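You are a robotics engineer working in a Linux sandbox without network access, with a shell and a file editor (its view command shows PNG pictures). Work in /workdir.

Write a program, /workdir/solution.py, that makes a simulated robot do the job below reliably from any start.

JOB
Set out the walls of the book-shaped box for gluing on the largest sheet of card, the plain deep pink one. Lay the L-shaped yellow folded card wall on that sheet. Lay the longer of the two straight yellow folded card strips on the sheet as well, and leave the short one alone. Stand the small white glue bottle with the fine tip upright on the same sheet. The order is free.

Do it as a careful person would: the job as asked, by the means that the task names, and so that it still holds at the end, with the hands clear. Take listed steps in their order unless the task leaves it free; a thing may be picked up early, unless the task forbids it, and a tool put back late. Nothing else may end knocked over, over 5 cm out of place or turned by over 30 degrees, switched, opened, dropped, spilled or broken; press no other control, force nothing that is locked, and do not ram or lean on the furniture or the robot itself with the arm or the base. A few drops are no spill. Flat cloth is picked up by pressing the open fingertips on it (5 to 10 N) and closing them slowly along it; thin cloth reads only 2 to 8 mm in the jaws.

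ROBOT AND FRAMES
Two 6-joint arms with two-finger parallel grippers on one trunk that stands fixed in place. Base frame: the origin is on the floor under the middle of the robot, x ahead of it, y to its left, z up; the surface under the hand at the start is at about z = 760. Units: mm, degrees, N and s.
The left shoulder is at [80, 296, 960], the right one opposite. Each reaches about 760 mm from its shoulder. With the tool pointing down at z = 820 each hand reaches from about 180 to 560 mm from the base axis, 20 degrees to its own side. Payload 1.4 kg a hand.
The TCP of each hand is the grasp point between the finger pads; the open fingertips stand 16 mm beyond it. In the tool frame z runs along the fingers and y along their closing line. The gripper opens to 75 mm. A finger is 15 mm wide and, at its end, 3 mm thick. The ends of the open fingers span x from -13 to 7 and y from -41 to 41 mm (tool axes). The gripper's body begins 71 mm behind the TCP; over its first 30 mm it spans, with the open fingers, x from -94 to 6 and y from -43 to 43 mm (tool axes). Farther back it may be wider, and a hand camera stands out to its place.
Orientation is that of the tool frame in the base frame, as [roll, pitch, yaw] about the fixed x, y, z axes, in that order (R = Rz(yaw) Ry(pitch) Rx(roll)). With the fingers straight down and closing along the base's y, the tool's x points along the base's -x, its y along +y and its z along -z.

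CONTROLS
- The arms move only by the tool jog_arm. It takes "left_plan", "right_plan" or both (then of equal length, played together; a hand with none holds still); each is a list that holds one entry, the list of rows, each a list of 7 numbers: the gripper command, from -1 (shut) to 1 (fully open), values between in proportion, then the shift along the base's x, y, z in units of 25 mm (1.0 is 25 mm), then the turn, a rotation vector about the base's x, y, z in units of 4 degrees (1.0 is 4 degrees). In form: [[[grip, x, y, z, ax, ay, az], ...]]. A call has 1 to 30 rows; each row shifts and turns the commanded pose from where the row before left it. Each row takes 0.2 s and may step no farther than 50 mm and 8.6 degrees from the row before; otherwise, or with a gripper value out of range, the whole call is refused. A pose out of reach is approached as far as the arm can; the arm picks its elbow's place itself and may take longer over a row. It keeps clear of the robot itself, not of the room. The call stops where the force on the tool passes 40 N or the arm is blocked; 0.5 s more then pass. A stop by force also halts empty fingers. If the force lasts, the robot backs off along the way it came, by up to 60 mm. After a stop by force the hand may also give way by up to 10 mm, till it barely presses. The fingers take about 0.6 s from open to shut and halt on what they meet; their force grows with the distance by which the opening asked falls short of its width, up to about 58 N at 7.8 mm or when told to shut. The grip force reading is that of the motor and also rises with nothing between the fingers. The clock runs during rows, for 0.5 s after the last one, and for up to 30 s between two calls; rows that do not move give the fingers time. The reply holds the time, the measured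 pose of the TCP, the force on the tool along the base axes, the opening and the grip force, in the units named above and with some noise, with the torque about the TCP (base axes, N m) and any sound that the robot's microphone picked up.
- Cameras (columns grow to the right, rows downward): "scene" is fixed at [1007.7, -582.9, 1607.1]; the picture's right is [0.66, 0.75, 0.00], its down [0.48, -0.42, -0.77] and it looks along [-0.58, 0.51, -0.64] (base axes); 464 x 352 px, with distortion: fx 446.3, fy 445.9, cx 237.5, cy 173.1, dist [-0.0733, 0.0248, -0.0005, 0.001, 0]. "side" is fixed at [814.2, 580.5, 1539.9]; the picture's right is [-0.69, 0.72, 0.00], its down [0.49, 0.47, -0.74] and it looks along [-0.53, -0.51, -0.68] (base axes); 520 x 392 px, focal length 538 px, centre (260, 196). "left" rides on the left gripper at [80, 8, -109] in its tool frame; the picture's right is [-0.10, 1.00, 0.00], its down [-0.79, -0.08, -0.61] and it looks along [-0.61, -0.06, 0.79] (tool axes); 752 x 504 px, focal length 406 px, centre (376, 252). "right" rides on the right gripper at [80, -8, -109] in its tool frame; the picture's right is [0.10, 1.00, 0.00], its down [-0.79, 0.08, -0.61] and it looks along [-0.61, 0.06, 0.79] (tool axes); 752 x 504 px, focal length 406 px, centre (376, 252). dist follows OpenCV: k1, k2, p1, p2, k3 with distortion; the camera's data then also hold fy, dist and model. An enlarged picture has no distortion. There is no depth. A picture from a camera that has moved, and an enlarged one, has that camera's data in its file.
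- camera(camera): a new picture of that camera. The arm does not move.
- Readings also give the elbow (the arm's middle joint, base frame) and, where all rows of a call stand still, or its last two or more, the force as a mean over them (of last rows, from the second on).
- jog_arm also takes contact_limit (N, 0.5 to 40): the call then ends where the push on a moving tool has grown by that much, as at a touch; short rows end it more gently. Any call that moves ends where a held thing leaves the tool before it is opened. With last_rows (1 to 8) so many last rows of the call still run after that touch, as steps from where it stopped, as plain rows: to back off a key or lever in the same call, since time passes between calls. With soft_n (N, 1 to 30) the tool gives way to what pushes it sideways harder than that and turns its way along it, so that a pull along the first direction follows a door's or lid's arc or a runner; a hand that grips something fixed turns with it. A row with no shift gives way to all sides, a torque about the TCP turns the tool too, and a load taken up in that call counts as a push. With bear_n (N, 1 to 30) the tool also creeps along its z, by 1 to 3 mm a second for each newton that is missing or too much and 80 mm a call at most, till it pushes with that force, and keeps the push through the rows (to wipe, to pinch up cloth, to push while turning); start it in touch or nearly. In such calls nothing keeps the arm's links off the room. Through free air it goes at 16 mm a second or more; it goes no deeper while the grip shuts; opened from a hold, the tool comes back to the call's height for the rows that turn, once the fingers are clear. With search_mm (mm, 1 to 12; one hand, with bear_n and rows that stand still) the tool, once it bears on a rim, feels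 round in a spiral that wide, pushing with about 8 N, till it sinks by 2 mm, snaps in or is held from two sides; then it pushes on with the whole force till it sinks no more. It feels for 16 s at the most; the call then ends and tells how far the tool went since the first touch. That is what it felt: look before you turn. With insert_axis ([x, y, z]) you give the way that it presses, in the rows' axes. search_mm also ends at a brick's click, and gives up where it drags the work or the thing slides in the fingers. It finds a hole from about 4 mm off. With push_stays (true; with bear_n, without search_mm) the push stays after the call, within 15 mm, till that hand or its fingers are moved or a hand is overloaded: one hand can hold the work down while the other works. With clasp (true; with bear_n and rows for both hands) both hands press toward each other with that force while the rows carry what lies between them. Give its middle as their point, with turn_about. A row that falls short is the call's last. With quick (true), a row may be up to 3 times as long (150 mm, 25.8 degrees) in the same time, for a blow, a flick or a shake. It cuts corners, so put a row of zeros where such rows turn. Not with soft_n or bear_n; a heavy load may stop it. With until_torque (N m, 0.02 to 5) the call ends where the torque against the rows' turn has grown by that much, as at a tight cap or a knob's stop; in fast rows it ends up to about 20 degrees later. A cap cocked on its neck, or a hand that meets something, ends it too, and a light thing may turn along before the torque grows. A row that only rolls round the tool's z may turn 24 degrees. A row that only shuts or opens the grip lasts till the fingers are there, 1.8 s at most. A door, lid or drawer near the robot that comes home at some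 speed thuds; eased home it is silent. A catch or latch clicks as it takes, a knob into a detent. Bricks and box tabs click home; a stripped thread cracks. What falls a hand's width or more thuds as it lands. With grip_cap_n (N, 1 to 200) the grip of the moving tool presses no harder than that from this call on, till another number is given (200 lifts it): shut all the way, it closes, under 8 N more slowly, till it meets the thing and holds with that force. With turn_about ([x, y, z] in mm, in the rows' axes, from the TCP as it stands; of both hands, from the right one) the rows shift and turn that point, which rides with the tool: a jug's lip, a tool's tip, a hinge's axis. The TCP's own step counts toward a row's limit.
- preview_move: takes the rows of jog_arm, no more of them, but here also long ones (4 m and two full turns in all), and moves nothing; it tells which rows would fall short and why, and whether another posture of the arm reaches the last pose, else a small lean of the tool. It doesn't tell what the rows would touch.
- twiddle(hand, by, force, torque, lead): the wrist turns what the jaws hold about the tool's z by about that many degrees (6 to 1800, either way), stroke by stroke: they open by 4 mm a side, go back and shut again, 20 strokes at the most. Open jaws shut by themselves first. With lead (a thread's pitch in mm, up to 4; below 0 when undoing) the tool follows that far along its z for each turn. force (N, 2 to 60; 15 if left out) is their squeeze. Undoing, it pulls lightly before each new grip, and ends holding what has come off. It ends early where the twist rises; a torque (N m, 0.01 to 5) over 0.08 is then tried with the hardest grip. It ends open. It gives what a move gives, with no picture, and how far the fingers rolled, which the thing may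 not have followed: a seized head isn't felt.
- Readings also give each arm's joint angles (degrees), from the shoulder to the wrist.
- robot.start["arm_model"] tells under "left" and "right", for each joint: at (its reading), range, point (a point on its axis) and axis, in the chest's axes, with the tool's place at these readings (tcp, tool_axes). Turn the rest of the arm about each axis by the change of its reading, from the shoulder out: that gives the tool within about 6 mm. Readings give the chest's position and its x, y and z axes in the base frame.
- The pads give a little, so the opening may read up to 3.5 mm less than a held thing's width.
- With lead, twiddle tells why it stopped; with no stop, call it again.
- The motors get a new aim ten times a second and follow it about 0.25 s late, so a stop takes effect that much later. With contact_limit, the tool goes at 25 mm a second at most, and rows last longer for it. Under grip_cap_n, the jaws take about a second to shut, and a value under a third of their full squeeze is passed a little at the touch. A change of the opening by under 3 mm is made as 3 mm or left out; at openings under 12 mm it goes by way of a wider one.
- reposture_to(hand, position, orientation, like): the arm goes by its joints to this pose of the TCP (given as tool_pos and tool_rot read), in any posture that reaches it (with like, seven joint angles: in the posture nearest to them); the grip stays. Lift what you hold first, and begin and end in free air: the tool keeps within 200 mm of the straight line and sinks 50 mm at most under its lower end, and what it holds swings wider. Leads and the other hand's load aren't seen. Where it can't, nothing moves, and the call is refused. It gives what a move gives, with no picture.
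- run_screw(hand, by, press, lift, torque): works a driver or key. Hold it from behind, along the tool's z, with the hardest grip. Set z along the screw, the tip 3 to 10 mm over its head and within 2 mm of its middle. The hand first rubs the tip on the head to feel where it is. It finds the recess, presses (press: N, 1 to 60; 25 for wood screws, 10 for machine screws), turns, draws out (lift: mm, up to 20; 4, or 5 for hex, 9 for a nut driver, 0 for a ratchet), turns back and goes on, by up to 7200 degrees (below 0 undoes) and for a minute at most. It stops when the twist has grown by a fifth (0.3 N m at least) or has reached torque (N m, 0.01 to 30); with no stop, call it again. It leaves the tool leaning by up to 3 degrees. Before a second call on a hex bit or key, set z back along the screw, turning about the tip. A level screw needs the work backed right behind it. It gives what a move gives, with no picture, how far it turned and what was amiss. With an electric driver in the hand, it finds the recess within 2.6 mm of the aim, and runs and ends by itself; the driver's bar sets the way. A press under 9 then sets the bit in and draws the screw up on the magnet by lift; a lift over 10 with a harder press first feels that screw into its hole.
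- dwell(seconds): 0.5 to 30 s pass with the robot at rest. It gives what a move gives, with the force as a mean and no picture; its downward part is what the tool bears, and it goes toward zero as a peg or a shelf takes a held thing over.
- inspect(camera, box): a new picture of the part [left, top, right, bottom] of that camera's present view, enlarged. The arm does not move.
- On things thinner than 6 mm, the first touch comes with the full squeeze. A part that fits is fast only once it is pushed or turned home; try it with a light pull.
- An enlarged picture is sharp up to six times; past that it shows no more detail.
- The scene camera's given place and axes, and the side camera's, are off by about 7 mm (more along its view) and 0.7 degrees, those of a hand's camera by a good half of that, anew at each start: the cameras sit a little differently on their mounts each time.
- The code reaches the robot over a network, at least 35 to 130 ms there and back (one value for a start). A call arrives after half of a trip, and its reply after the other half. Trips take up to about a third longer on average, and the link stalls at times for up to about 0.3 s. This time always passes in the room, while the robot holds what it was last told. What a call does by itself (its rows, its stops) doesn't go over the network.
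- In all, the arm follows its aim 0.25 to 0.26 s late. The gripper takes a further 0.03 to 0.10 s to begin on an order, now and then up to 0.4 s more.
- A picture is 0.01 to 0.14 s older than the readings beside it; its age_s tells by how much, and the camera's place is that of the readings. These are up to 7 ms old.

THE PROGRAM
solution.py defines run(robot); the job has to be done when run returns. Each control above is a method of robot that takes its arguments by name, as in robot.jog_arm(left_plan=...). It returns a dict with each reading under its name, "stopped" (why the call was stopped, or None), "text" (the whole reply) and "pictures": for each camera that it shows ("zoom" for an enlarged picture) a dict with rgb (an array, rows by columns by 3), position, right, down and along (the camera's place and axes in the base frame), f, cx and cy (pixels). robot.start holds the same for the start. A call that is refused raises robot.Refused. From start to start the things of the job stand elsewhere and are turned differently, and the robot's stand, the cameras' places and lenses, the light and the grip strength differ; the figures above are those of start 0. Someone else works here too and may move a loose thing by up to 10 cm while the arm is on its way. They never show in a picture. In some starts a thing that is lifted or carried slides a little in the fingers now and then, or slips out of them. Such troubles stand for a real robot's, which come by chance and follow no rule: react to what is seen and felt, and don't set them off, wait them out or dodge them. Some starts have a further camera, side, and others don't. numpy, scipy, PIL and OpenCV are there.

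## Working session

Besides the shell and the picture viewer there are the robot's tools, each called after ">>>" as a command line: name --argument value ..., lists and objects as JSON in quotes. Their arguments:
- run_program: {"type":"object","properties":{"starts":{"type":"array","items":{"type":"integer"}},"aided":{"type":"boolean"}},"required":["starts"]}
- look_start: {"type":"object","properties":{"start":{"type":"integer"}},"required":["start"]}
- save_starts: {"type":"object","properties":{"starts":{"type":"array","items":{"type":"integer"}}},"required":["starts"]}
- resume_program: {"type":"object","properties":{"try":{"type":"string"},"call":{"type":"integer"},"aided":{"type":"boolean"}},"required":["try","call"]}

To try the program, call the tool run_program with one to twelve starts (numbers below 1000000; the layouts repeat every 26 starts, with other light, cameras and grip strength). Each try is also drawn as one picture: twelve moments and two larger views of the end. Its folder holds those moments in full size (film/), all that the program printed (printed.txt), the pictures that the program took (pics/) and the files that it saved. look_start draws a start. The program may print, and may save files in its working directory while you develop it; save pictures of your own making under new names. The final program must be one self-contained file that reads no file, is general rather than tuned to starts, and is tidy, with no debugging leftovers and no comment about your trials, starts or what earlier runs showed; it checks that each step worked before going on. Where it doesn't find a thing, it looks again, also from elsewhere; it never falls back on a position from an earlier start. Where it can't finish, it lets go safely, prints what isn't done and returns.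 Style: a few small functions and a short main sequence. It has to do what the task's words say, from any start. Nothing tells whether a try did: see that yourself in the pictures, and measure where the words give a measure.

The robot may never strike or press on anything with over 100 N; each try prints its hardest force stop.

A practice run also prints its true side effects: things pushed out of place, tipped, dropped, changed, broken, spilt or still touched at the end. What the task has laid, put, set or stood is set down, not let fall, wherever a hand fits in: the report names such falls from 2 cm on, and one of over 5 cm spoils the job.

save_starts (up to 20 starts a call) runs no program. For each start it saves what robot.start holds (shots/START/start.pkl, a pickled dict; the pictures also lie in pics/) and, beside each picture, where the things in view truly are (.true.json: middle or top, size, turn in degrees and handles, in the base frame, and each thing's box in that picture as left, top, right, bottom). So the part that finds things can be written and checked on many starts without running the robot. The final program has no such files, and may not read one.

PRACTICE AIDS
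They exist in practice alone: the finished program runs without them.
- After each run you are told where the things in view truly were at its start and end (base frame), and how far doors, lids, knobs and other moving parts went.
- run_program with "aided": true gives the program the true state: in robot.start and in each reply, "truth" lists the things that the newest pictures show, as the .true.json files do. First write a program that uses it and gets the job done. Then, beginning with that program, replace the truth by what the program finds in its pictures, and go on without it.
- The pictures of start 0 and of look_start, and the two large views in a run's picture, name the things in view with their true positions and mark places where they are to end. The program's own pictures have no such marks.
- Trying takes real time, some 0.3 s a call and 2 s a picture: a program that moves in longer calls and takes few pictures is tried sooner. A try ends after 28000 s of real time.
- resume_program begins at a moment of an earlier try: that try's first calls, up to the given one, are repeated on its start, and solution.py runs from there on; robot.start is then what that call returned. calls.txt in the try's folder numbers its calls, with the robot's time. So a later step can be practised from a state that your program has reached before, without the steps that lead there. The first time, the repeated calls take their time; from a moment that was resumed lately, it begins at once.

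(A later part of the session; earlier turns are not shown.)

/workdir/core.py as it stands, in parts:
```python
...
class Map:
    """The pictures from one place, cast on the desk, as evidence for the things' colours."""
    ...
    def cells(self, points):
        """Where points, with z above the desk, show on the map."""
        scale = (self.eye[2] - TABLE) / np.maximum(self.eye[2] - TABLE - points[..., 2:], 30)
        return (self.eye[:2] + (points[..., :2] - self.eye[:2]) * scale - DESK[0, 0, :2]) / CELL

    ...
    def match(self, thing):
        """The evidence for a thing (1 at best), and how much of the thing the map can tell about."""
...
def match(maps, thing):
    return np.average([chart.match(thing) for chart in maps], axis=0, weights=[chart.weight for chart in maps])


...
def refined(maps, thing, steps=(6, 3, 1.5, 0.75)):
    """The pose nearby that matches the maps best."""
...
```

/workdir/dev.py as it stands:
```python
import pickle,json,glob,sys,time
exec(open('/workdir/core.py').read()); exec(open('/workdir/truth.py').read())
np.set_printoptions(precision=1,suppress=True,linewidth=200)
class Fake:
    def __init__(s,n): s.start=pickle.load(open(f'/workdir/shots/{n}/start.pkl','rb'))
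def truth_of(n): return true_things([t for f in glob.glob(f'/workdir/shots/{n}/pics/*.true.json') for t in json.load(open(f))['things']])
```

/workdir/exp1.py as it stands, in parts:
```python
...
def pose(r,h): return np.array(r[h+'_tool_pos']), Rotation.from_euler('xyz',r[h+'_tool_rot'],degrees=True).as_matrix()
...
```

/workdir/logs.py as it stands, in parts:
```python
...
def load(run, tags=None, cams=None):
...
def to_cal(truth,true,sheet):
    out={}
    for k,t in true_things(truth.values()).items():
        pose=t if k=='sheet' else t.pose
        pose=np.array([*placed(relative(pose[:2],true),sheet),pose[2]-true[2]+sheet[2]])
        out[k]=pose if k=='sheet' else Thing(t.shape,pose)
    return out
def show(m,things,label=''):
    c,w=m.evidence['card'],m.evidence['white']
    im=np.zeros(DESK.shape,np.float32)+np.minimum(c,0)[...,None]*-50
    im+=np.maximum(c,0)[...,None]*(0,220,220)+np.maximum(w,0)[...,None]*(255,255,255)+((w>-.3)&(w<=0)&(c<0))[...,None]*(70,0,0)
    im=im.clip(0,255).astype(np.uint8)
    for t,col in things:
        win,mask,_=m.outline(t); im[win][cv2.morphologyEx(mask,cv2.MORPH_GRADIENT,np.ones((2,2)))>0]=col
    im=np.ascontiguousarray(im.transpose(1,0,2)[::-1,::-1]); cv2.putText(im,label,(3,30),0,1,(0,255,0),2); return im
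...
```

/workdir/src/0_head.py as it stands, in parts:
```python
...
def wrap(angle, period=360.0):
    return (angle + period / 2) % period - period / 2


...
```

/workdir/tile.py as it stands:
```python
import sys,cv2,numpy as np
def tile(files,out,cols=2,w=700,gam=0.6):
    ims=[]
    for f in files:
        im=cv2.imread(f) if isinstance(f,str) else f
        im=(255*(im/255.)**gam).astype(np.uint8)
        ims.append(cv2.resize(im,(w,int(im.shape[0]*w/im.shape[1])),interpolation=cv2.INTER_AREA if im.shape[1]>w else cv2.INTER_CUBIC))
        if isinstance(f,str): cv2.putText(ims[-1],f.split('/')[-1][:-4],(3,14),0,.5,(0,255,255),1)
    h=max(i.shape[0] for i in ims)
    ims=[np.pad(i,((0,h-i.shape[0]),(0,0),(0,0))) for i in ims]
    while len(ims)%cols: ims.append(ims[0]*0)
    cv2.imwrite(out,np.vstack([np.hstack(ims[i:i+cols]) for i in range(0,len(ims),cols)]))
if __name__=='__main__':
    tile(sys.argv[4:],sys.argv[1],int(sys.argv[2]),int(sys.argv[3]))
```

>>> run_program --starts '[263,267,269,271,272,276,280,283]' --aided true

```text
start 263: the program ran to its end; ended at 272 s after 147 calls; force stops 0; side effects: none; picture: runs/012_start263/film.png
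truly, at the start (base frame, mm): folded card corner middle [356.0, 219.0, 769.0], turned -179.0 degrees; sheet of card middle [580.0, 0.0, 762.0], turned 0.0 degrees; long folded card strip middle [406.0, -37.0, 768.0], turned 0.0 degrees; fine-tip glue bottle middle [399.0, -197.0, 801.0], turned 92.0 degrees; yellow fold middle [315.0, 137.0, 801.0], turned to 0.0 degrees (shut -8.0, open 21.0); yellow fold middle [313.0, 137.0, 793.0], turned to 0.0 degrees (shut -6.0, open 14.0); yellow fold middle [352.0, 137.0, 791.0], turned to 0.0 degrees (shut -8.0, open 21.0); yellow fold middle [313.0, 137.0, 785.0], turned to 0.0 degrees (shut -6.0, open 12.0); yellow fold middle [312.0, 137.0, 778.0], turned to 0.0 degrees (shut -5.0, open 10.0); yellow fold middle [350.0, 137.0, 780.0], turned to 0.0 degrees (shut -6.0, open 12.0); yellow fold middle [312.0, 137.0, 772.0], turned to 0.0 degrees (shut -5.0, open 9.0); yellow fold middle [350.0, 137.0, 770.0], turned to 0.0 degrees (shut -5.0, open 9.0); yellow fold middle [312.0, 137.0, 767.0], turned to 0.0 degrees (shut -4.0, open 7.0); yellow fold middle [389.0, 136.0, 782.0], turned to 0.0 degrees (shut -5.0, open 16.0); yellow fold middle [312.0, 137.0, 762.0], turned to 0.0 degrees (shut -4.0, open 6.0); yellow fold middle [388.0, 136.0, 775.0], turned to 0.0 degrees (shut -6.0, open 12.0)
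truly, at the end (base frame, mm): folded card corner middle [585.0, 62.0, 771.0], turned -90.0 degrees; sheet of card middle [580.0, 0.0, 762.0], turned 0.0 degrees; long folded card strip middle [517.0, -29.0, 769.0], turned 91.0 degrees; fine-tip glue bottle middle [614.0, -95.0, 803.0], turned 32.0 degrees; yellow fold middle [286.0, 600.0, 765.0], turned to 0.0 degrees (shut -67.0, open 109.0); short folded card strip middle [300.0, 600.0, 765.0], turned -90.0 degrees; yellow fold middle [315.0, 600.0, 765.0], turned to -0.0 degrees (shut -67.0, open 109.0); yellow fold middle [329.0, 600.0, 765.0], turned to 0.0 degrees (shut -67.0, open 109.0)
truly, parts that move: yellow fold turns from -8 (shut) to 21 (open) degrees: 0 at the start, 0 to 0 on the way, 0 at the end; yellow fold turns from -6 (shut) to 14 (open) degrees: 0 at the start, 0 to 0 on the way, 0 at the end; yellow fold turns from -8 (shut) to 21 (open) degrees: 0 at the start, 0 to 0 on the way, 0 at the end; yellow fold turns from -6 (shut) to 12 (open) degrees: 0 at the start, 0 to 0 on the way, 0 at the end; yellow fold turns from -5 (shut) to 10 (open) degrees: 0 at the start, 0 to 0 on the way, 0 at the end; yellow fold turns from -6 (shut) to 12 (open) degrees: 0 at the start, 0 to 0 on the way, 0 at the end; yellow fold turns from -5 (shut) to 9 (open) degrees: 0 at the start, 0 to 0 on the way, 0 at the end; yellow fold turns from -5 (shut) to 9 (open) degrees: 0 at the start, 0 to 0 on the way, 0 at the end
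All three things are on the sheet.

start 267: the program ran to its end; ended at 296 s after 161 calls; force stops 0; side effects: none; picture: runs/012_start267/film.png
truly, at the start (base frame, mm): folded card corner middle [415.0, 178.0, 769.0], turned -93.0 degrees; sheet of card middle [630.0, -50.0, 762.0], turned 0.0 degrees; long folded card strip middle [456.0, -87.0, 768.0], turned 0.0 degrees; fine-tip glue bottle middle [465.0, -263.0, 801.0], turned 176.0 degrees; yellow fold middle [358.0, 241.0, 805.0], turned to 0.0 degrees (shut -9.0, open 23.0); yellow fold middle [356.0, 240.0, 797.0], turned to 0.0 degrees (shut -7.0, open 15.0); yellow fold middle [411.0, 238.0, 794.0], turned to 0.0 degrees (shut -9.0, open 23.0); yellow fold middle [494.0, 131.0, 801.0], turned to 0.0 degrees (shut -8.0, open 21.0); yellow fold middle [411.0, 237.0, 788.0], turned to 0.0 degrees (shut -7.0, open 15.0); yellow fold middle [355.0, 240.0, 781.0], turned to 0.0 degrees (shut -6.0, open 12.0); yellow fold middle [494.0, 130.0, 793.0], turned to 0.0 degrees (shut -6.0, open 14.0); yellow fold middle [410.0, 237.0, 777.0], turned to 0.0 degrees (shut -6.0, open 12.0); yellow fold middle [497.0, 168.0, 791.0], turned to 0.0 degrees (shut -8.0, open 21.0); yellow fold middle [494.0, 129.0, 785.0], turned to 0.0 degrees (shut -6.0, open 12.0); yellow fold middle [355.0, 240.0, 768.0], turned to 0.0 degrees (shut -5.0, open 9.0); yellow fold middle [497.0, 167.0, 786.0], turned to 0.0 degrees (shut -6.0, open 14.0)
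truly, at the end (base frame, mm): folded card corner middle [627.0, -18.0, 771.0], turned 2.0 degrees; sheet of card middle [630.0, -50.0, 762.0], turned 0.0 degrees; long folded card strip middle [641.0, -156.0, 769.0], turned 1.0 degrees; fine-tip glue bottle middle [611.0, -61.0, 803.0], turned 149.0 degrees; yellow fold middle [336.0, 550.0, 765.0], turned to 0.0 degrees (shut -67.0, open 109.0); short folded card strip middle [350.0, 550.0, 765.0], turned -90.0 degrees; yellow fold middle [365.0, 550.0, 765.0], turned to -0.0 degrees (shut -67.0, open 109.0); yellow fold middle [379.0, 550.0, 765.0], turned to 0.0 degrees (shut -67.0, open 109.0)
truly, parts that move: yellow fold turns from -9 (shut) to 23 (open) degrees: 0 at the start, 0 to 0 on the way, 0 at the end; yellow fold turns from -7 (shut) to 15 (open) degrees: 0 at the start, 0 to 0 on the way, 0 at the end; yellow fold turns from -9 (shut) to 23 (open) degrees: 0 at the start, 0 to 0 on the way, 0 at the end; yellow fold turns from -8 (shut) to 21 (open) degrees: 0 at the start, 0 to 0 on the way, 0 at the end; yellow fold turns from -7 (shut) to 15 (open) degrees: 0 at the start, 0 to 0 on the way, 0 at the end; yellow fold turns from -6 (shut) to 12 (open) degrees: 0 at the start, 0 to 0 on the way, 0 at the end; yellow fold turns from -6 (shut) to 14 (open) degrees: 0 at the start, 0 to 0 on the way, 0 at the end; yellow fold turns from -6 (shut) to 12 (open) degrees: 0 at the start, 0 to 0 on the way, 0 at the end
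All three things are on the sheet.

start 269: the program ran to its end; ended at 265 s after 145 calls; force stops 0; side effects: none; picture: runs/012_start269/film.png
truly, at the start (base frame, mm): folded card corner middle [418.0, 86.0, 769.0], turned -155.0 degrees; sheet of card middle [630.0, -100.0, 762.0], turned 0.0 degrees; long folded card strip middle [456.0, -137.0, 768.0], turned 0.0 degrees; fine-tip glue bottle middle [344.0, -260.0, 801.0], turned -11.0 degrees; yellow fold middle [367.0, -153.0, 766.0], turned to 0.0 degrees (shut -40.0, open 40.0); yellow fold middle [367.0, -148.0, 766.0], turned to -0.1 degrees (shut -40.0, open 40.0); yellow fold middle [367.0, -143.0, 767.0], turned to -0.1 degrees (shut -40.0, open 40.0); yellow fold middle [367.0, -137.0, 767.0], turned to -0.1 degrees (shut -40.0, open 40.0); yellow fold middle [367.0, -132.0, 767.0], turned to -0.0 degrees (shut -40.0, open 40.0); yellow fold middle [336.0, 443.0, 765.0], turned to 0.0 degrees (shut -40.0, open 40.0); yellow fold middle [367.0, -127.0, 767.0], turned to 0.0 degrees (shut -40.0, open 40.0); yellow fold middle [343.0, 443.0, 765.0], turned to -0.0 degrees (shut -40.0, open 40.0); yellow fold middle [350.0, 443.0, 765.0], turned to 0.0 degrees (shut -40.0, open 40.0); yellow fold middle [357.0, 443.0, 765.0], turned to -0.0 degrees (shut -40.0, open 40.0); yellow fold middle [364.0, 443.0, 765.0], turned to 0.0 degrees (shut -40.0, open 40.0); yellow fold middle [372.0, 443.0, 765.0], turned to -0.0 degrees (shut -40.0, open 40.0)
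truly, at the end (base frame, mm): folded card corner middle [632.0, -52.0, 771.0], turned 167.0 degrees; sheet of card middle [627.0, -101.0, 762.0], turned 0.0 degrees; long folded card strip middle [638.0, -207.0, 769.0], turned 1.0 degrees; fine-tip glue bottle middle [596.0, -13.0, 803.0], turned 76.0 degrees; yellow fold middle [336.0, 500.0, 765.0], turned to 0.0 degrees (shut -67.0, open 109.0); yellow fold middle [336.0, 557.0, 765.0], turned to 0.0 degrees (shut -40.0, open 40.0); yellow fold middle [336.0, 443.0, 765.0], turned to 0.0 degrees (shut -40.0, open 40.0); short folded card strip middle [350.0, 500.0, 765.0], turned -90.0 degrees; yellow fold middle [350.0, 557.0, 765.0], turned to 0.0 degrees (shut -40.0, open 40.0); yellow fold middle [350.0, 443.0, 765.0], turned to 0.0 degrees (shut -40.0, open 40.0); yellow fold middle [364.0, 500.0, 765.0], turned to -0.0 degrees (shut -67.0, open 109.0); yellow fold middle [365.0, 557.0, 765.0], turned to 0.0 degrees (shut -40.0, open 40.0); yellow fold middle [364.0, 443.0, 765.0], turned to 0.0 degrees (shut -40.0, open 40.0); yellow fold middle [379.0, 500.0, 765.0], turned to 0.0 degrees (shut -67.0, open 109.0)
truly, parts that move: yellow fold turns from -40 (shut) to 40 (open) degrees: 0 at the start, -0.1 to 0 on the way, 0 at the end; yellow fold turns from -40 (shut) to 40 (open) degrees: -0.1 at the start, -0.1 to -0.1 on the way, -0.1 at the end; yellow fold turns from -40 (shut) to 40 (open) degrees: -0 at the start, -0 to -0 on the way, -0 at the end; yellow fold turns from -40 (shut) to 40 (open) degrees: 0 at the start, 0 to 0 on the way, 0 at the end; yellow fold turns from -40 (shut) to 40 (open) degrees: 0 at the start, 0 to 0 on the way, 0 at the end; yellow fold turns from -40 (shut) to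 40 (open) degrees: 0 at the start, 0 to 0 on the way, 0 at the end; yellow fold turns from -67 (shut) to 109 (open) degrees: 0 at the start, 0 to 0 on the way, 0 at the end; yellow fold turns from -67 (shut) to 109 (open) degrees: 0 at the start, 0 to 0 on the way, 0 at the end
All three things are on the sheet.

start 271: the program ran to its end; ended at 269 s after 153 calls; force stops 0; side effects: none; picture: runs/012_start271/film.png
truly, at the start (base frame, mm): folded card corner middle [440.0, 318.0, 770.0], turned 89.0 degrees; sheet of card middle [630.0, 0.0, 762.0], turned 0.0 degrees; long folded card strip middle [456.0, -37.0, 768.0], turned 0.0 degrees; fine-tip glue bottle middle [329.0, -154.0, 801.0], turned 126.0 degrees; yellow fold middle [336.0, 543.0, 765.0], turned to 0.0 degrees (shut -40.0, open 40.0); yellow fold middle [343.0, 543.0, 765.0], turned to -0.0 degrees (shut -40.0, open 40.0); yellow fold middle [350.0, 543.0, 765.0], turned to 0.0 degrees (shut -40.0, open 40.0); yellow fold middle [357.0, 543.0, 765.0], turned to -0.0 degrees (shut -40.0, open 40.0); yellow fold middle [364.0, 543.0, 765.0], turned to 0.0 degrees (shut -40.0, open 40.0); yellow fold middle [372.0, 543.0, 765.0], turned to -0.0 degrees (shut -40.0, open 40.0); yellow fold middle [329.0, 600.0, 765.0], turned to 0.0 degrees (shut -67.0, open 109.0); yellow fold middle [336.0, 600.0, 765.0], turned to 0.0 degrees (shut -67.0, open 109.0); yellow fold middle [343.0, 600.0, 765.0], turned to -0.0 degrees (shut -67.0, open 109.0); short folded card strip middle [350.0, 600.0, 765.0], turned -90.0 degrees; yellow fold middle [357.0, 600.0, 765.0], turned to 0.0 degrees (shut -67.0, open 109.0); yellow fold middle [365.0, 600.0, 765.0], turned to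 -0.0 degrees (shut -67.0, open 109.0)
truly, at the end (base frame, mm): folded card corner middle [605.0, 50.0, 771.0], turned 1.0 degrees; sheet of card middle [630.0, 0.0, 762.0], turned 0.0 degrees; long folded card strip middle [642.0, -108.0, 769.0], turned -1.0 degrees; fine-tip glue bottle middle [618.0, 60.0, 803.0], turned 156.0 degrees; yellow fold middle [336.0, 543.0, 765.0], turned to 0.0 degrees (shut -40.0, open 40.0); yellow fold middle [336.0, 600.0, 765.0], turned to 0.0 degrees (shut -67.0, open 109.0); yellow fold middle [350.0, 543.0, 765.0], turned to 0.0 degrees (shut -40.0, open 40.0); short folded card strip middle [350.0, 600.0, 765.0], turned -90.0 degrees; yellow fold middle [364.0, 543.0, 765.0], turned to 0.0 degrees (shut -40.0, open 40.0); yellow fold middle [365.0, 600.0, 765.0], turned to -0.0 degrees (shut -67.0, open 109.0); yellow fold middle [379.0, 600.0, 765.0], turned to 0.0 degrees (shut -67.0, open 109.0)
truly, parts that move: yellow fold turns from -40 (shut) to 40 (open) degrees: 0 at the start, 0 to 0 on the way, 0 at the end; yellow fold turns from -40 (shut) to 40 (open) degrees: 0 at the start, 0 to 0 on the way, 0 at the end; yellow fold turns from -40 (shut) to 40 (open) degrees: 0 at the start, 0 to 0 on the way, 0 at the end; yellow fold turns from -67 (shut) to 109 (open) degrees: 0 at the start, 0 to 0 on the way, 0 at the end; yellow fold turns from -67 (shut) to 109 (open) degrees: 0 at the start, 0 to 0 on the way, 0 at the end; yellow fold turns from -67 (shut) to 109 (open) degrees: -0 at the start, -0 to -0 on the way, -0 at the end; yellow fold turns from -67 (shut) to 109 (open) degrees: 0 at the start, 0 to 0 on the way, 0 at the end; yellow fold turns from -67 (shut) to 109 (open) degrees: -0 at the start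, -0 to -0 on the way, -0 at the end
All three things are on the sheet.

start 272: the program ran to its end; ended at 287 s after 153 calls; force stops 0; side effects: none; picture: runs/012_start272/film.png
truly, at the start (base frame, mm): folded card corner middle [357.0, 72.0, 769.0], turned -86.0 degrees; sheet of card middle [580.0, 0.0, 762.0], turned 0.0 degrees; long folded card strip middle [406.0, -37.0, 768.0], turned 0.0 degrees; fine-tip glue bottle middle [366.0, -111.0, 801.0], turned -156.0 degrees; yellow fold middle [293.0, 128.0, 805.0], turned to 0.0 degrees (shut -9.0, open 23.0); yellow fold middle [292.0, 127.0, 797.0], turned to 0.0 degrees (shut -7.0, open 15.0); yellow fold middle [347.0, 131.0, 794.0], turned to 0.0 degrees (shut -9.0, open 23.0); yellow fold middle [291.0, 127.0, 788.0], turned to 0.0 degrees (shut -6.0, open 14.0); yellow fold middle [346.0, 130.0, 788.0], turned to 0.0 degrees (shut -7.0, open 15.0); yellow fold middle [291.0, 127.0, 781.0], turned to 0.0 degrees (shut -6.0, open 12.0); yellow fold middle [346.0, 130.0, 782.0], turned to 0.0 degrees (shut -6.0, open 14.0); yellow fold middle [346.0, 130.0, 777.0], turned to 0.0 degrees (shut -6.0, open 12.0); yellow fold middle [400.0, -57.0, 767.0], turned to -0.0 degrees (shut -41.0, open 135.0); yellow fold middle [290.0, 127.0, 774.0], turned to 0.0 degrees (shut -5.0, open 11.0); yellow fold middle [407.0, -52.0, 768.0], turned to -0.0 degrees (shut -43.0, open 133.0); yellow fold middle [345.0, 130.0, 771.0], turned to 0.0 degrees (shut -5.0, open 11.0)
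truly, at the end (base frame, mm): folded card corner middle [571.0, -31.0, 771.0], turned -179.0 degrees; sheet of card middle [579.0, 0.0, 762.0], turned -1.0 degrees; long folded card strip middle [526.0, 24.0, 769.0], turned -89.0 degrees; fine-tip glue bottle middle [633.0, 108.0, 803.0], turned -97.0 degrees
truly, parts that move: yellow fold turns from -9 (shut) to 23 (open) degrees: 0 at the start, 0 to 0 on the way, 0 at the end; yellow fold turns from -7 (shut) to 15 (open) degrees: 0 at the start, 0 to 0 on the way, 0 at the end; yellow fold turns from -9 (shut) to 23 (open) degrees: 0 at the start, 0 to 0 on the way, 0 at the end; yellow fold turns from -6 (shut) to 14 (open) degrees: 0 at the start, 0 to 0 on the way, 0 at the end; yellow fold turns from -7 (shut) to 15 (open) degrees: 0 at the start, 0 to 0 on the way, 0 at the end; yellow fold turns from -6 (shut) to 12 (open) degrees: 0 at the start, 0 to 0 on the way, 0 at the end; yellow fold turns from -6 (shut) to 14 (open) degrees: 0 at the start, 0 to 0 on the way, 0 at the end; yellow fold turns from -6 (shut) to 12 (open) degrees: 0 at the start, 0 to 0 on the way, 0 at the end
All three things are on the sheet.

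start 276: the program ran to its end; ended at 306 s after 152 calls; force stops 0; side effects: none; picture: runs/012_start276/film.png
truly, at the start (base frame, mm): folded card corner middle [527.0, 105.0, 769.0], turned -45.0 degrees; sheet of card middle [622.0, -127.0, 762.0], turned -45.0 degrees; long folded card strip middle [473.0, -31.0, 768.0], turned -45.0 degrees; fine-tip glue bottle middle [357.0, 13.0, 801.0], turned -75.0 degrees; card blank middle [329.0, -343.0, 760.0], turned -133.0 degrees; yellow fold middle [455.0, -40.0, 767.0], turned to -0.0 degrees (shut -41.0, open 135.0); yellow fold middle [463.0, -41.0, 768.0], turned to -0.0 degrees (shut -43.0, open 133.0); yellow fold middle [466.0, -38.0, 768.0], turned to -0.0 degrees (shut -45.0, open 131.0); yellow fold middle [403.0, 25.0, 766.0], turned to -0.1 degrees (shut -40.0, open 40.0); yellow fold middle [470.0, -34.0, 768.0], turned to -0.5 degrees (shut -47.0, open 129.0); yellow fold middle [410.0, 32.0, 767.0], turned to -0.1 degrees (shut -40.0, open 40.0); yellow fold middle [477.0, -27.0, 768.0], turned to -0.0 degrees (shut -49.0, open 127.0); yellow fold middle [481.0, -23.0, 768.0], turned to -1.7 degrees (shut -51.0, open 125.0); yellow fold middle [478.0, -16.0, 768.0], turned to -2.6 degrees (shut -25.0, open 151.0); yellow fold middle [418.0, 40.0, 767.0], turned to 0.0 degrees (shut -40.0, open 40.0); yellow fold middle [442.0, 106.0, 805.0], turned to 0.0 degrees (shut -9.0, open 23.0)
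truly, at the end (base frame, mm): folded card corner middle [641.0, -94.0, 771.0], turned -44.0 degrees; sheet of card middle [622.0, -128.0, 762.0], turned -45.0 degrees; long folded card strip middle [618.0, -149.0, 769.0], turned 15.0 degrees; fine-tip glue bottle middle [594.0, -250.0, 803.0], turned -120.0 degrees; card blank middle [85.0, -608.0, 760.0], turned -141.0 degrees; art brush middle [205.0, -728.0, 765.0], turned -63.0 degrees; eraser middle [346.0, -629.0, 766.0], turned -105.0 degrees; card blank middle [329.0, -343.0, 760.0], turned -133.0 degrees; wiping cloth middle [428.0, -502.0, 761.0], its own corners [[428.0, -381.0, 763.0], [310.0, -499.0, 761.0], [427.0, -619.0, 762.0], [545.0, -500.0, 761.0]], 100% lying open; pencil middle [364.0, -746.0, 764.0], turned -127.0 degrees
truly, parts that move: yellow fold turns from -41 (shut) to 135 (open) degrees: -0 at the start, -0 to -0 on the way, -0 at the end; yellow fold turns from -43 (shut) to 133 (open) degrees: -0 at the start, -0 to -0 on the way, -0 at the end; yellow fold turns from -45 (shut) to 131 (open) degrees: -0 at the start, -0 to -0 on the way, -0 at the end; yellow fold turns from -40 (shut) to 40 (open) degrees: -0.1 at the start, -0.1 to 0 on the way, 0 at the end; yellow fold turns from -47 (shut) to 129 (open) degrees: -0.5 at the start, -0.5 to -0.5 on the way, -0.5 at the end; yellow fold turns from -40 (shut) to 40 (open) degrees: -0.1 at the start, -0.1 to -0.1 on the way, -0.1 at the end; yellow fold turns from -49 (shut) to 127 (open) degrees: -0 at the start, -0 to -0 on the way, -0 at the end; yellow fold turns from -51 (shut) to 125 (open) degrees: -1.7 at the start, -1.7 to -1.7 on the way, -1.7 at the end
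All three things are on the sheet.

start 280: the program ran to its end; ended at 288 s after 147 calls; force stops 0; side effects: none; picture: runs/012_start280/film.png
truly, at the start (base frame, mm): folded card corner middle [454.0, 239.0, 769.0], turned 22.0 degrees; sheet of card middle [680.0, 0.0, 762.0], turned 0.0 degrees; long folded card strip middle [506.0, -37.0, 768.0], turned 0.0 degrees; fine-tip glue bottle middle [441.0, -267.0, 801.0], turned -142.0 degrees; yellow fold middle [386.0, 543.0, 765.0], turned to 0.0 degrees (shut -40.0, open 40.0); yellow fold middle [393.0, 543.0, 765.0], turned to -0.0 degrees (shut -40.0, open 40.0); yellow fold middle [400.0, 543.0, 765.0], turned to 0.0 degrees (shut -40.0, open 40.0); yellow fold middle [407.0, 543.0, 765.0], turned to -0.0 degrees (shut -40.0, open 40.0); yellow fold middle [414.0, 543.0, 765.0], turned to 0.0 degrees (shut -40.0, open 40.0); yellow fold middle [379.0, 600.0, 765.0], turned to 0.0 degrees (shut -67.0, open 109.0); yellow fold middle [422.0, 543.0, 765.0], turned to -0.0 degrees (shut -40.0, open 40.0); yellow fold middle [386.0, 600.0, 765.0], turned to 0.0 degrees (shut -67.0, open 109.0); yellow fold middle [393.0, 600.0, 765.0], turned to -0.0 degrees (shut -67.0, open 109.0); short folded card strip middle [400.0, 600.0, 765.0], turned -90.0 degrees; yellow fold middle [407.0, 600.0, 765.0], turned to 0.0 degrees (shut -67.0, open 109.0); yellow fold middle [394.0, 305.0, 782.0], turned to 0.0 degrees (shut -5.0, open 16.0)
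truly, at the end (base frame, mm): folded card corner middle [654.0, 48.0, 771.0], turned 2.0 degrees; sheet of card middle [679.0, -1.0, 762.0], turned 0.0 degrees; long folded card strip middle [686.0, -39.0, 769.0], turned 31.0 degrees; fine-tip glue bottle middle [610.0, -126.0, 803.0], turned -172.0 degrees; yellow fold middle [386.0, 543.0, 765.0], turned to 0.0 degrees (shut -40.0, open 40.0); yellow fold middle [386.0, 600.0, 765.0], turned to 0.0 degrees (shut -67.0, open 109.0); yellow fold middle [400.0, 543.0, 765.0], turned to 0.0 degrees (shut -40.0, open 40.0); short folded card strip middle [400.0, 600.0, 765.0], turned -90.0 degrees; yellow fold middle [414.0, 543.0, 765.0], turned to 0.0 degrees (shut -40.0, open 40.0); yellow fold middle [415.0, 600.0, 765.0], turned to -0.0 degrees (shut -67.0, open 109.0); yellow fold middle [422.0, 600.0, 765.0], turned to 0.0 degrees (shut -67.0, open 109.0); yellow fold middle [429.0, 600.0, 765.0], turned to 0.0 degrees (shut -67.0, open 109.0)
truly, parts that move: yellow fold turns from -40 (shut) to 40 (open) degrees: 0 at the start, 0 to 0 on the way, 0 at the end; yellow fold turns from -40 (shut) to 40 (open) degrees: 0 at the start, 0 to 0 on the way, 0 at the end; yellow fold turns from -40 (shut) to 40 (open) degrees: 0 at the start, 0 to 0 on the way, 0 at the end; yellow fold turns from -67 (shut) to 109 (open) degrees: 0 at the start, 0 to 0 on the way, 0 at the end; yellow fold turns from -67 (shut) to 109 (open) degrees: 0 at the start, 0 to 0 on the way, 0 at the end; yellow fold turns from -67 (shut) to 109 (open) degrees: -0 at the start, -0 to -0 on the way, -0 at the end; yellow fold turns from -67 (shut) to 109 (open) degrees: 0 at the start, 0 to 0 on the way, 0 at the end; yellow fold turns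 from -5 (shut) to 16 (open) degrees: 0 at the start, 0 to 0 on the way, 0 at the end
All three things are on the sheet.

start 283: the program ran to its end; ended at 278 s after 150 calls; force stops 0; side effects: none; picture: runs/012_start283/film.png
truly, at the start (base frame, mm): folded card corner middle [345.0, 77.0, 770.0], turned 178.0 degrees; sheet of card middle [530.0, -150.0, 762.0], turned 0.0 degrees; long folded card strip middle [356.0, -176.0, 772.0], turned 0.0 degrees; fine-tip glue bottle middle [290.0, -205.0, 801.0], turned 175.0 degrees; yellow fold middle [272.0, 393.0, 765.0], turned to -0.0 degrees (shut -40.0, open 40.0); yellow fold middle [264.0, 393.0, 765.0], turned to 0.0 degrees (shut -40.0, open 40.0); yellow fold middle [257.0, 393.0, 765.0], turned to -0.0 degrees (shut -40.0, open 40.0); yellow fold middle [250.0, 393.0, 765.0], turned to 0.0 degrees (shut -40.0, open 40.0); yellow fold middle [243.0, 393.0, 765.0], turned to -0.0 degrees (shut -40.0, open 40.0); yellow fold middle [279.0, 450.0, 765.0], turned to 0.0 degrees (shut -67.0, open 109.0); yellow fold middle [272.0, 450.0, 765.0], turned to 0.0 degrees (shut -67.0, open 109.0); yellow fold middle [236.0, 393.0, 765.0], turned to 0.0 degrees (shut -40.0, open 40.0); yellow fold middle [264.0, 450.0, 765.0], turned to -0.0 degrees (shut -67.0, open 109.0); yellow fold middle [257.0, 450.0, 765.0], turned to 0.0 degrees (shut -67.0, open 109.0); short folded card strip middle [250.0, 450.0, 765.0], turned -90.0 degrees; yellow fold middle [243.0, 450.0, 765.0], turned to -0.0 degrees (shut -67.0, open 109.0)
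truly, at the end (base frame, mm): folded card corner middle [544.0, -165.0, 771.0], turned -179.0 degrees; sheet of card middle [530.0, -149.0, 762.0], turned -1.0 degrees; long folded card strip middle [470.0, -114.0, 769.0], turned 89.0 degrees; fine-tip glue bottle middle [531.0, -184.0, 803.0], turned -70.0 degrees; yellow fold middle [236.0, 507.0, 765.0], turned to 0.0 degrees (shut -40.0, open 40.0); yellow fold middle [243.0, 507.0, 765.0], turned to -0.0 degrees (shut -40.0, open 40.0); yellow fold middle [228.0, 450.0, 765.0], turned to 0.0 degrees (shut -67.0, open 109.0); yellow fold middle [236.0, 450.0, 765.0], turned to 0.0 degrees (shut -67.0, open 109.0); yellow fold middle [257.0, 507.0, 765.0], turned to -0.0 degrees (shut -40.0, open 40.0); yellow fold middle [243.0, 450.0, 765.0], turned to -0.0 degrees (shut -67.0, open 109.0); short folded card strip middle [250.0, 450.0, 765.0], turned -90.0 degrees; yellow fold middle [257.0, 450.0, 765.0], turned to 0.0 degrees (shut -67.0, open 109.0); yellow fold middle [272.0, 507.0, 765.0], turned to -0.0 degrees (shut -40.0, open 40.0); yellow fold middle [264.0, 450.0, 765.0], turned to -0.0 degrees (shut -67.0, open 109.0); yellow fold middle [272.0, 450.0, 765.0], turned to 0.0 degrees (shut -67.0, open 109.0); yellow fold middle [236.0, 393.0, 765.0], turned to 0.0 degrees (shut -40.0, open 40.0)
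truly, parts that move: yellow fold turns from -40 (shut) to 40 (open) degrees: -0 at the start, -0 to -0 on the way, -0 at the end; yellow fold turns from -40 (shut) to 40 (open) degrees: -0 at the start, -0 to -0 on the way, -0 at the end; yellow fold turns from -40 (shut) to 40 (open) degrees: -0 at the start, -0 to -0 on the way, 0 at the end; yellow fold turns from -67 (shut) to 109 (open) degrees: 0 at the start, 0 to 0 on the way, 0 at the end; yellow fold turns from -67 (shut) to 109 (open) degrees: 0 at the start, 0 to 0 on the way, 0 at the end; yellow fold turns from -67 (shut) to 109 (open) degrees: -0 at the start, -0 to -0 on the way, -0 at the end; yellow fold turns from -67 (shut) to 109 (open) degrees: 0 at the start, 0 to 0 on the way, 0 at the end; yellow fold turns from -67 (shut) to 109 (open) degrees: -0 at the start, -0 to -0 on the way, -0 at the end
All three things are on the sheet.
```

```bash
cd /workdir; for r in runs/012_*; do echo == $r; grep -E 'close|TROUBLE' $r/notes.txt | sed 's/  close //' | awk 'NR%2==0' | tr '\n' ';' | cut -c1-260; echo; grep survey $r/notes.txt | awk '{printf "%s ", $3}'; tail -1 $r/notes.txt | cut -c1-170; done
```

```text
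== runs/012_start263
[0.  1.5 0. ] bottle [-5.  1.  0.] [0.41, 0.59];[-1.5 -1.5  0. ] wall [-3.  4. -1.] [0.36, 0.46];[ 1.5 -1.5 -0.5] strip [-1. -1.  0.] [0.78, 0.88];

2 3 3 3 survey3 t263 3 maps [583.2  -0.5   0.1] strip [-3. -0.  0.] m24 wall [ 0. -1. -0.] m10 short [309. 609.  90.] m-517 bottle [-2. -3.  0.] m38
== runs/012_start267
[ 2.4 -0.9 -1. ] strip [-2. -0.  0.] [0.78, 0.89];[1.5 2.2 0. ] bottle [-6.  3.  0.] [0.13, 0.48];[ 0.6 -2.3  0.5] wall [-3.  2. -0.] [0.19, 0.3];

2 5 3 2 survey3 t287 2 maps [634.8 -50.7   0.6] wall [1. 0. 0.] m26 strip [ 1.  1. -1.] m14 bottle [1. 1. 0.] m74
== runs/012_start269
[ 1.5 -1.5 -0.5] strip [-3. -1.  1.] [0.72, 0.79];[ 1.  -0.4  1.1] wall [-3.  0. -2.] [0.03, 0.31];[-0.8  0.   0. ] bottle [-6. -1.  0.] [0.65, 0.84];

3 2 3 2 survey3 t258 2 maps [ 631.4 -101.2    0.2] strip [-0. -2. -1.] m15 short [358. 506.  90.] m-515 wall [ 1.  1. -1.] m15 bottle [-5. -6.  0.] m53
== runs/012_start271
[ 1.5 -0.7  0. ] strip [-2. -1.  1.] [0.72, 0.78];[0.  1.5 0. ] bottle [-4.  0.  0.] [0.51, 0.69];[0.  1.5 0.5] wall [-4.  2.  1.] [0.08, 0.42];

3 3 2 2 survey3 t262 2 maps [633.6   0.6   0. ] wall [ 0. -0. -1.] m10 strip [-2. -1.  1.] m16 bottle [-1. -1.  0.] m77
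== runs/012_start272
[-0.8  0.   0. ] bottle [-4.  1.  0.] [0.31, 0.73];[-0.8 -0.1  0. ] wall [-1.  2. -0.] [0.25, 0.33000001311302185];[2.2 1.5 0. ] strip [0. 1. 1.] [0.66, 0.72];

2 2 2 2 survey3 t279 2 maps [582.2   2.9  -0.7] strip [-2.  1. -1.] m28 wall [ 0.  3. -1.] m30 bottle [ 0. -2.  0.] m29
== runs/012_start276
[ 0.5 -0.5  0. ] strip [-3.  4.  0.] [0.64, 0.72];[ 0.  -0.8  0. ] bottle [-1.  5.  0.] [0.65, 0.77];[0. 0. 0.] wall [0. 1. 0.] [0.15, 0.26];

2 4 3 2 survey3 t298 2 maps [ 625.5 -131.5  -44.4] wall [-0.  1. -1.] m21 strip [1. 3. 0.] m37 short [ 645. -535.  117.] m-254 bottle [-0.  2.  0.] m27
== runs/012_start280
[ 0.  -0.8 -0.5] strip [-5. -2.  0.] [0.75, 0.78];[-1.5  1.5  0. ] bottle [-11.  -4.   0.] [0.38, 0.71];[4.7 0.3 2.1] wall [-1.  2.  1.] [0.07, 0.34];

3 4 3 3 survey3 t279 3 maps [680.5   1.6   0.2] wall [ 0. -1. -1.] m11 strip [-2.  0.  1.] m22 short [408. 598.  90.] m-504 bottle [-2.  0.  0.] m11
== runs/012_start283
[-0. -1.  0.] wall [-1.  1. -2.] [0.72, 0.8];[-1.5  0.   0. ] bottle [-4. -0.  0.] [0.85, 0.88];[-0.7 -0.   0. ] strip [-3. -1. -1.] [0.72, 0.77];

4 2 2 3 survey3 t270 3 maps [ 534.  -152.    -1.3] strip [-2. -1.  1.] m26 wall [-1.  3. -1.] m25 bottle [-1. -2.  0.] m91
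```

```bash
cd /workdir; for r in runs/012_*; do grep -E 'close' $r/notes.txt | sed 's/  close //' | awk 'NR%2==1' | tr '\n' ';' | cut -c1-260; echo; done; cat > t.py <<'EOF'
exec(open('logs.py').read())
ims=[]
for run in ('012_start269','012_start271','012_start280'):
    V=[v for v in load(run,['move'],['left','right']) if 'wall' in v.L['tag']][:2]
    for v in V:
        sheet=v.L['sheet']; S=v.L['truth']['sheet of card']; T=to_cal(v.L['truth'],np.array([*S['centre'][:2],sheet[2]+wrap(S['yaw']-sheet[2],180)]),sheet)
        m=Map([v],sheet); t=refined([m],T['wall'],(3,1.5,.75)); print(run,m.match(t),t.pose-T['wall'].pose)
        im=show(m,[(t,(0,0,255))]); c=m.cells(np.array([*t.pose[:2],20.])); 
        ims+=[v.rgb[...,::-1].copy(), cv2.getRectSubPix(im,(380,255),(im.shape[1]-c[1],im.shape[0]-c[0]))]
tile(ims,'v/a.png',4,470,.8)
EOF
python t.py
```

```text
[-7.5 -1.5  0. ] bottle [-5. -0.  0.] [0.55, 0.71];[-3.   4.5  0.5] wall [-1.  5. -1.] [0.49, 0.68];[1.5 0.  0.5] strip [-3.  0.  1.] [0.84, 0.93];

[-0.7 -0.7  1. ] strip [-4.  1.  1.] [0.88, 0.98];[ 1.5 -0.8  0. ] bottle [-7.  0.  0.] [0.37, 0.59];[ 3.9  3.6 -1.1] wall [-4.  5. -1.] [0.42, 0.66];

[ 0.7  0.8 -0.5] strip [-5.  0.  1.] [0.77, 0.85];[ 2.  -0.8 -1.6] wall [-4.  1. -3.] [0.08, 0.59];[-2.2  0.   0. ] bottle [-5. -1.  0.] [0.68, 0.89];

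[-0.7 -0.8  0. ] strip [-4. -0.  1.] [0.81, 0.88];[-1.5 -1.5  0. ] bottle [-4. -1.  0.] [0.67, 0.8];[-0.8 -0.7  0. ] wall [-4.  1.  0.] [0.7, 0.9];

[-1.5 -0.8  0. ] bottle [-3.  1.  0.] [0.6, 0.79];[0.7 0.8 0. ] wall [-1.  2. -0.] [0.52, 0.59];[ 1.5 -1.5  0.5] strip [-2. -1.  1.] [0.76, 0.82];

[ 0.5 -2.6  0. ] strip [-3.  4.  0.] [0.73, 0.82];[-3.   2.2  0. ] bottle [-1.  6.  0.] [0.82, 0.88];[0. 0. 0.] wall [0. 1. 0.] [0.43, 0.55];

[ 0.  -0.8  0.5] strip [-5. -1.  1.] [0.85, 0.95];[-3.  -4.5  0. ] bottle [-10.  -6.   0.] [0.62, 0.79];[-3.9  1.7 -0.5] wall [-6.  1. -1.] [0.43, 0.83];

[3.9 1.2 0.5] wall [-1.  2. -2.] [0.81, 0.89];[-0.8 -0.8  0. ] bottle [-3. -0.  0.] [0.89, 0.92];[ 0.7 -1.5 -0.5] strip [-2. -1. -1.] [0.74, 0.77];

012_start269 (np.float64(0.09243886144651166), np.float64(0.5692316485400905)) [-0.4  3.  -3.2]
012_start269 (np.float64(0.046300368555070213), np.float64(0.28414036347771066)) [ 2.3  2.4 -2.1]
012_start271 (np.float64(0.6972687816327833), np.float64(0.9106526720398095)) [-3.7  0.  -1. ]
012_start271 (np.float64(0.19771064558455315), np.float64(0.2853105212947804)) [-28.4   2.2   1. ]
012_start280 (np.float64(0.4373779878162202), np.float64(0.8237627883184524)) [-7.2  1.8 -1.6]
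012_start280 (np.float64(0.10949308975883153), np.float64(0.3343774954114226)) [-6.6  2.   0. ]
```

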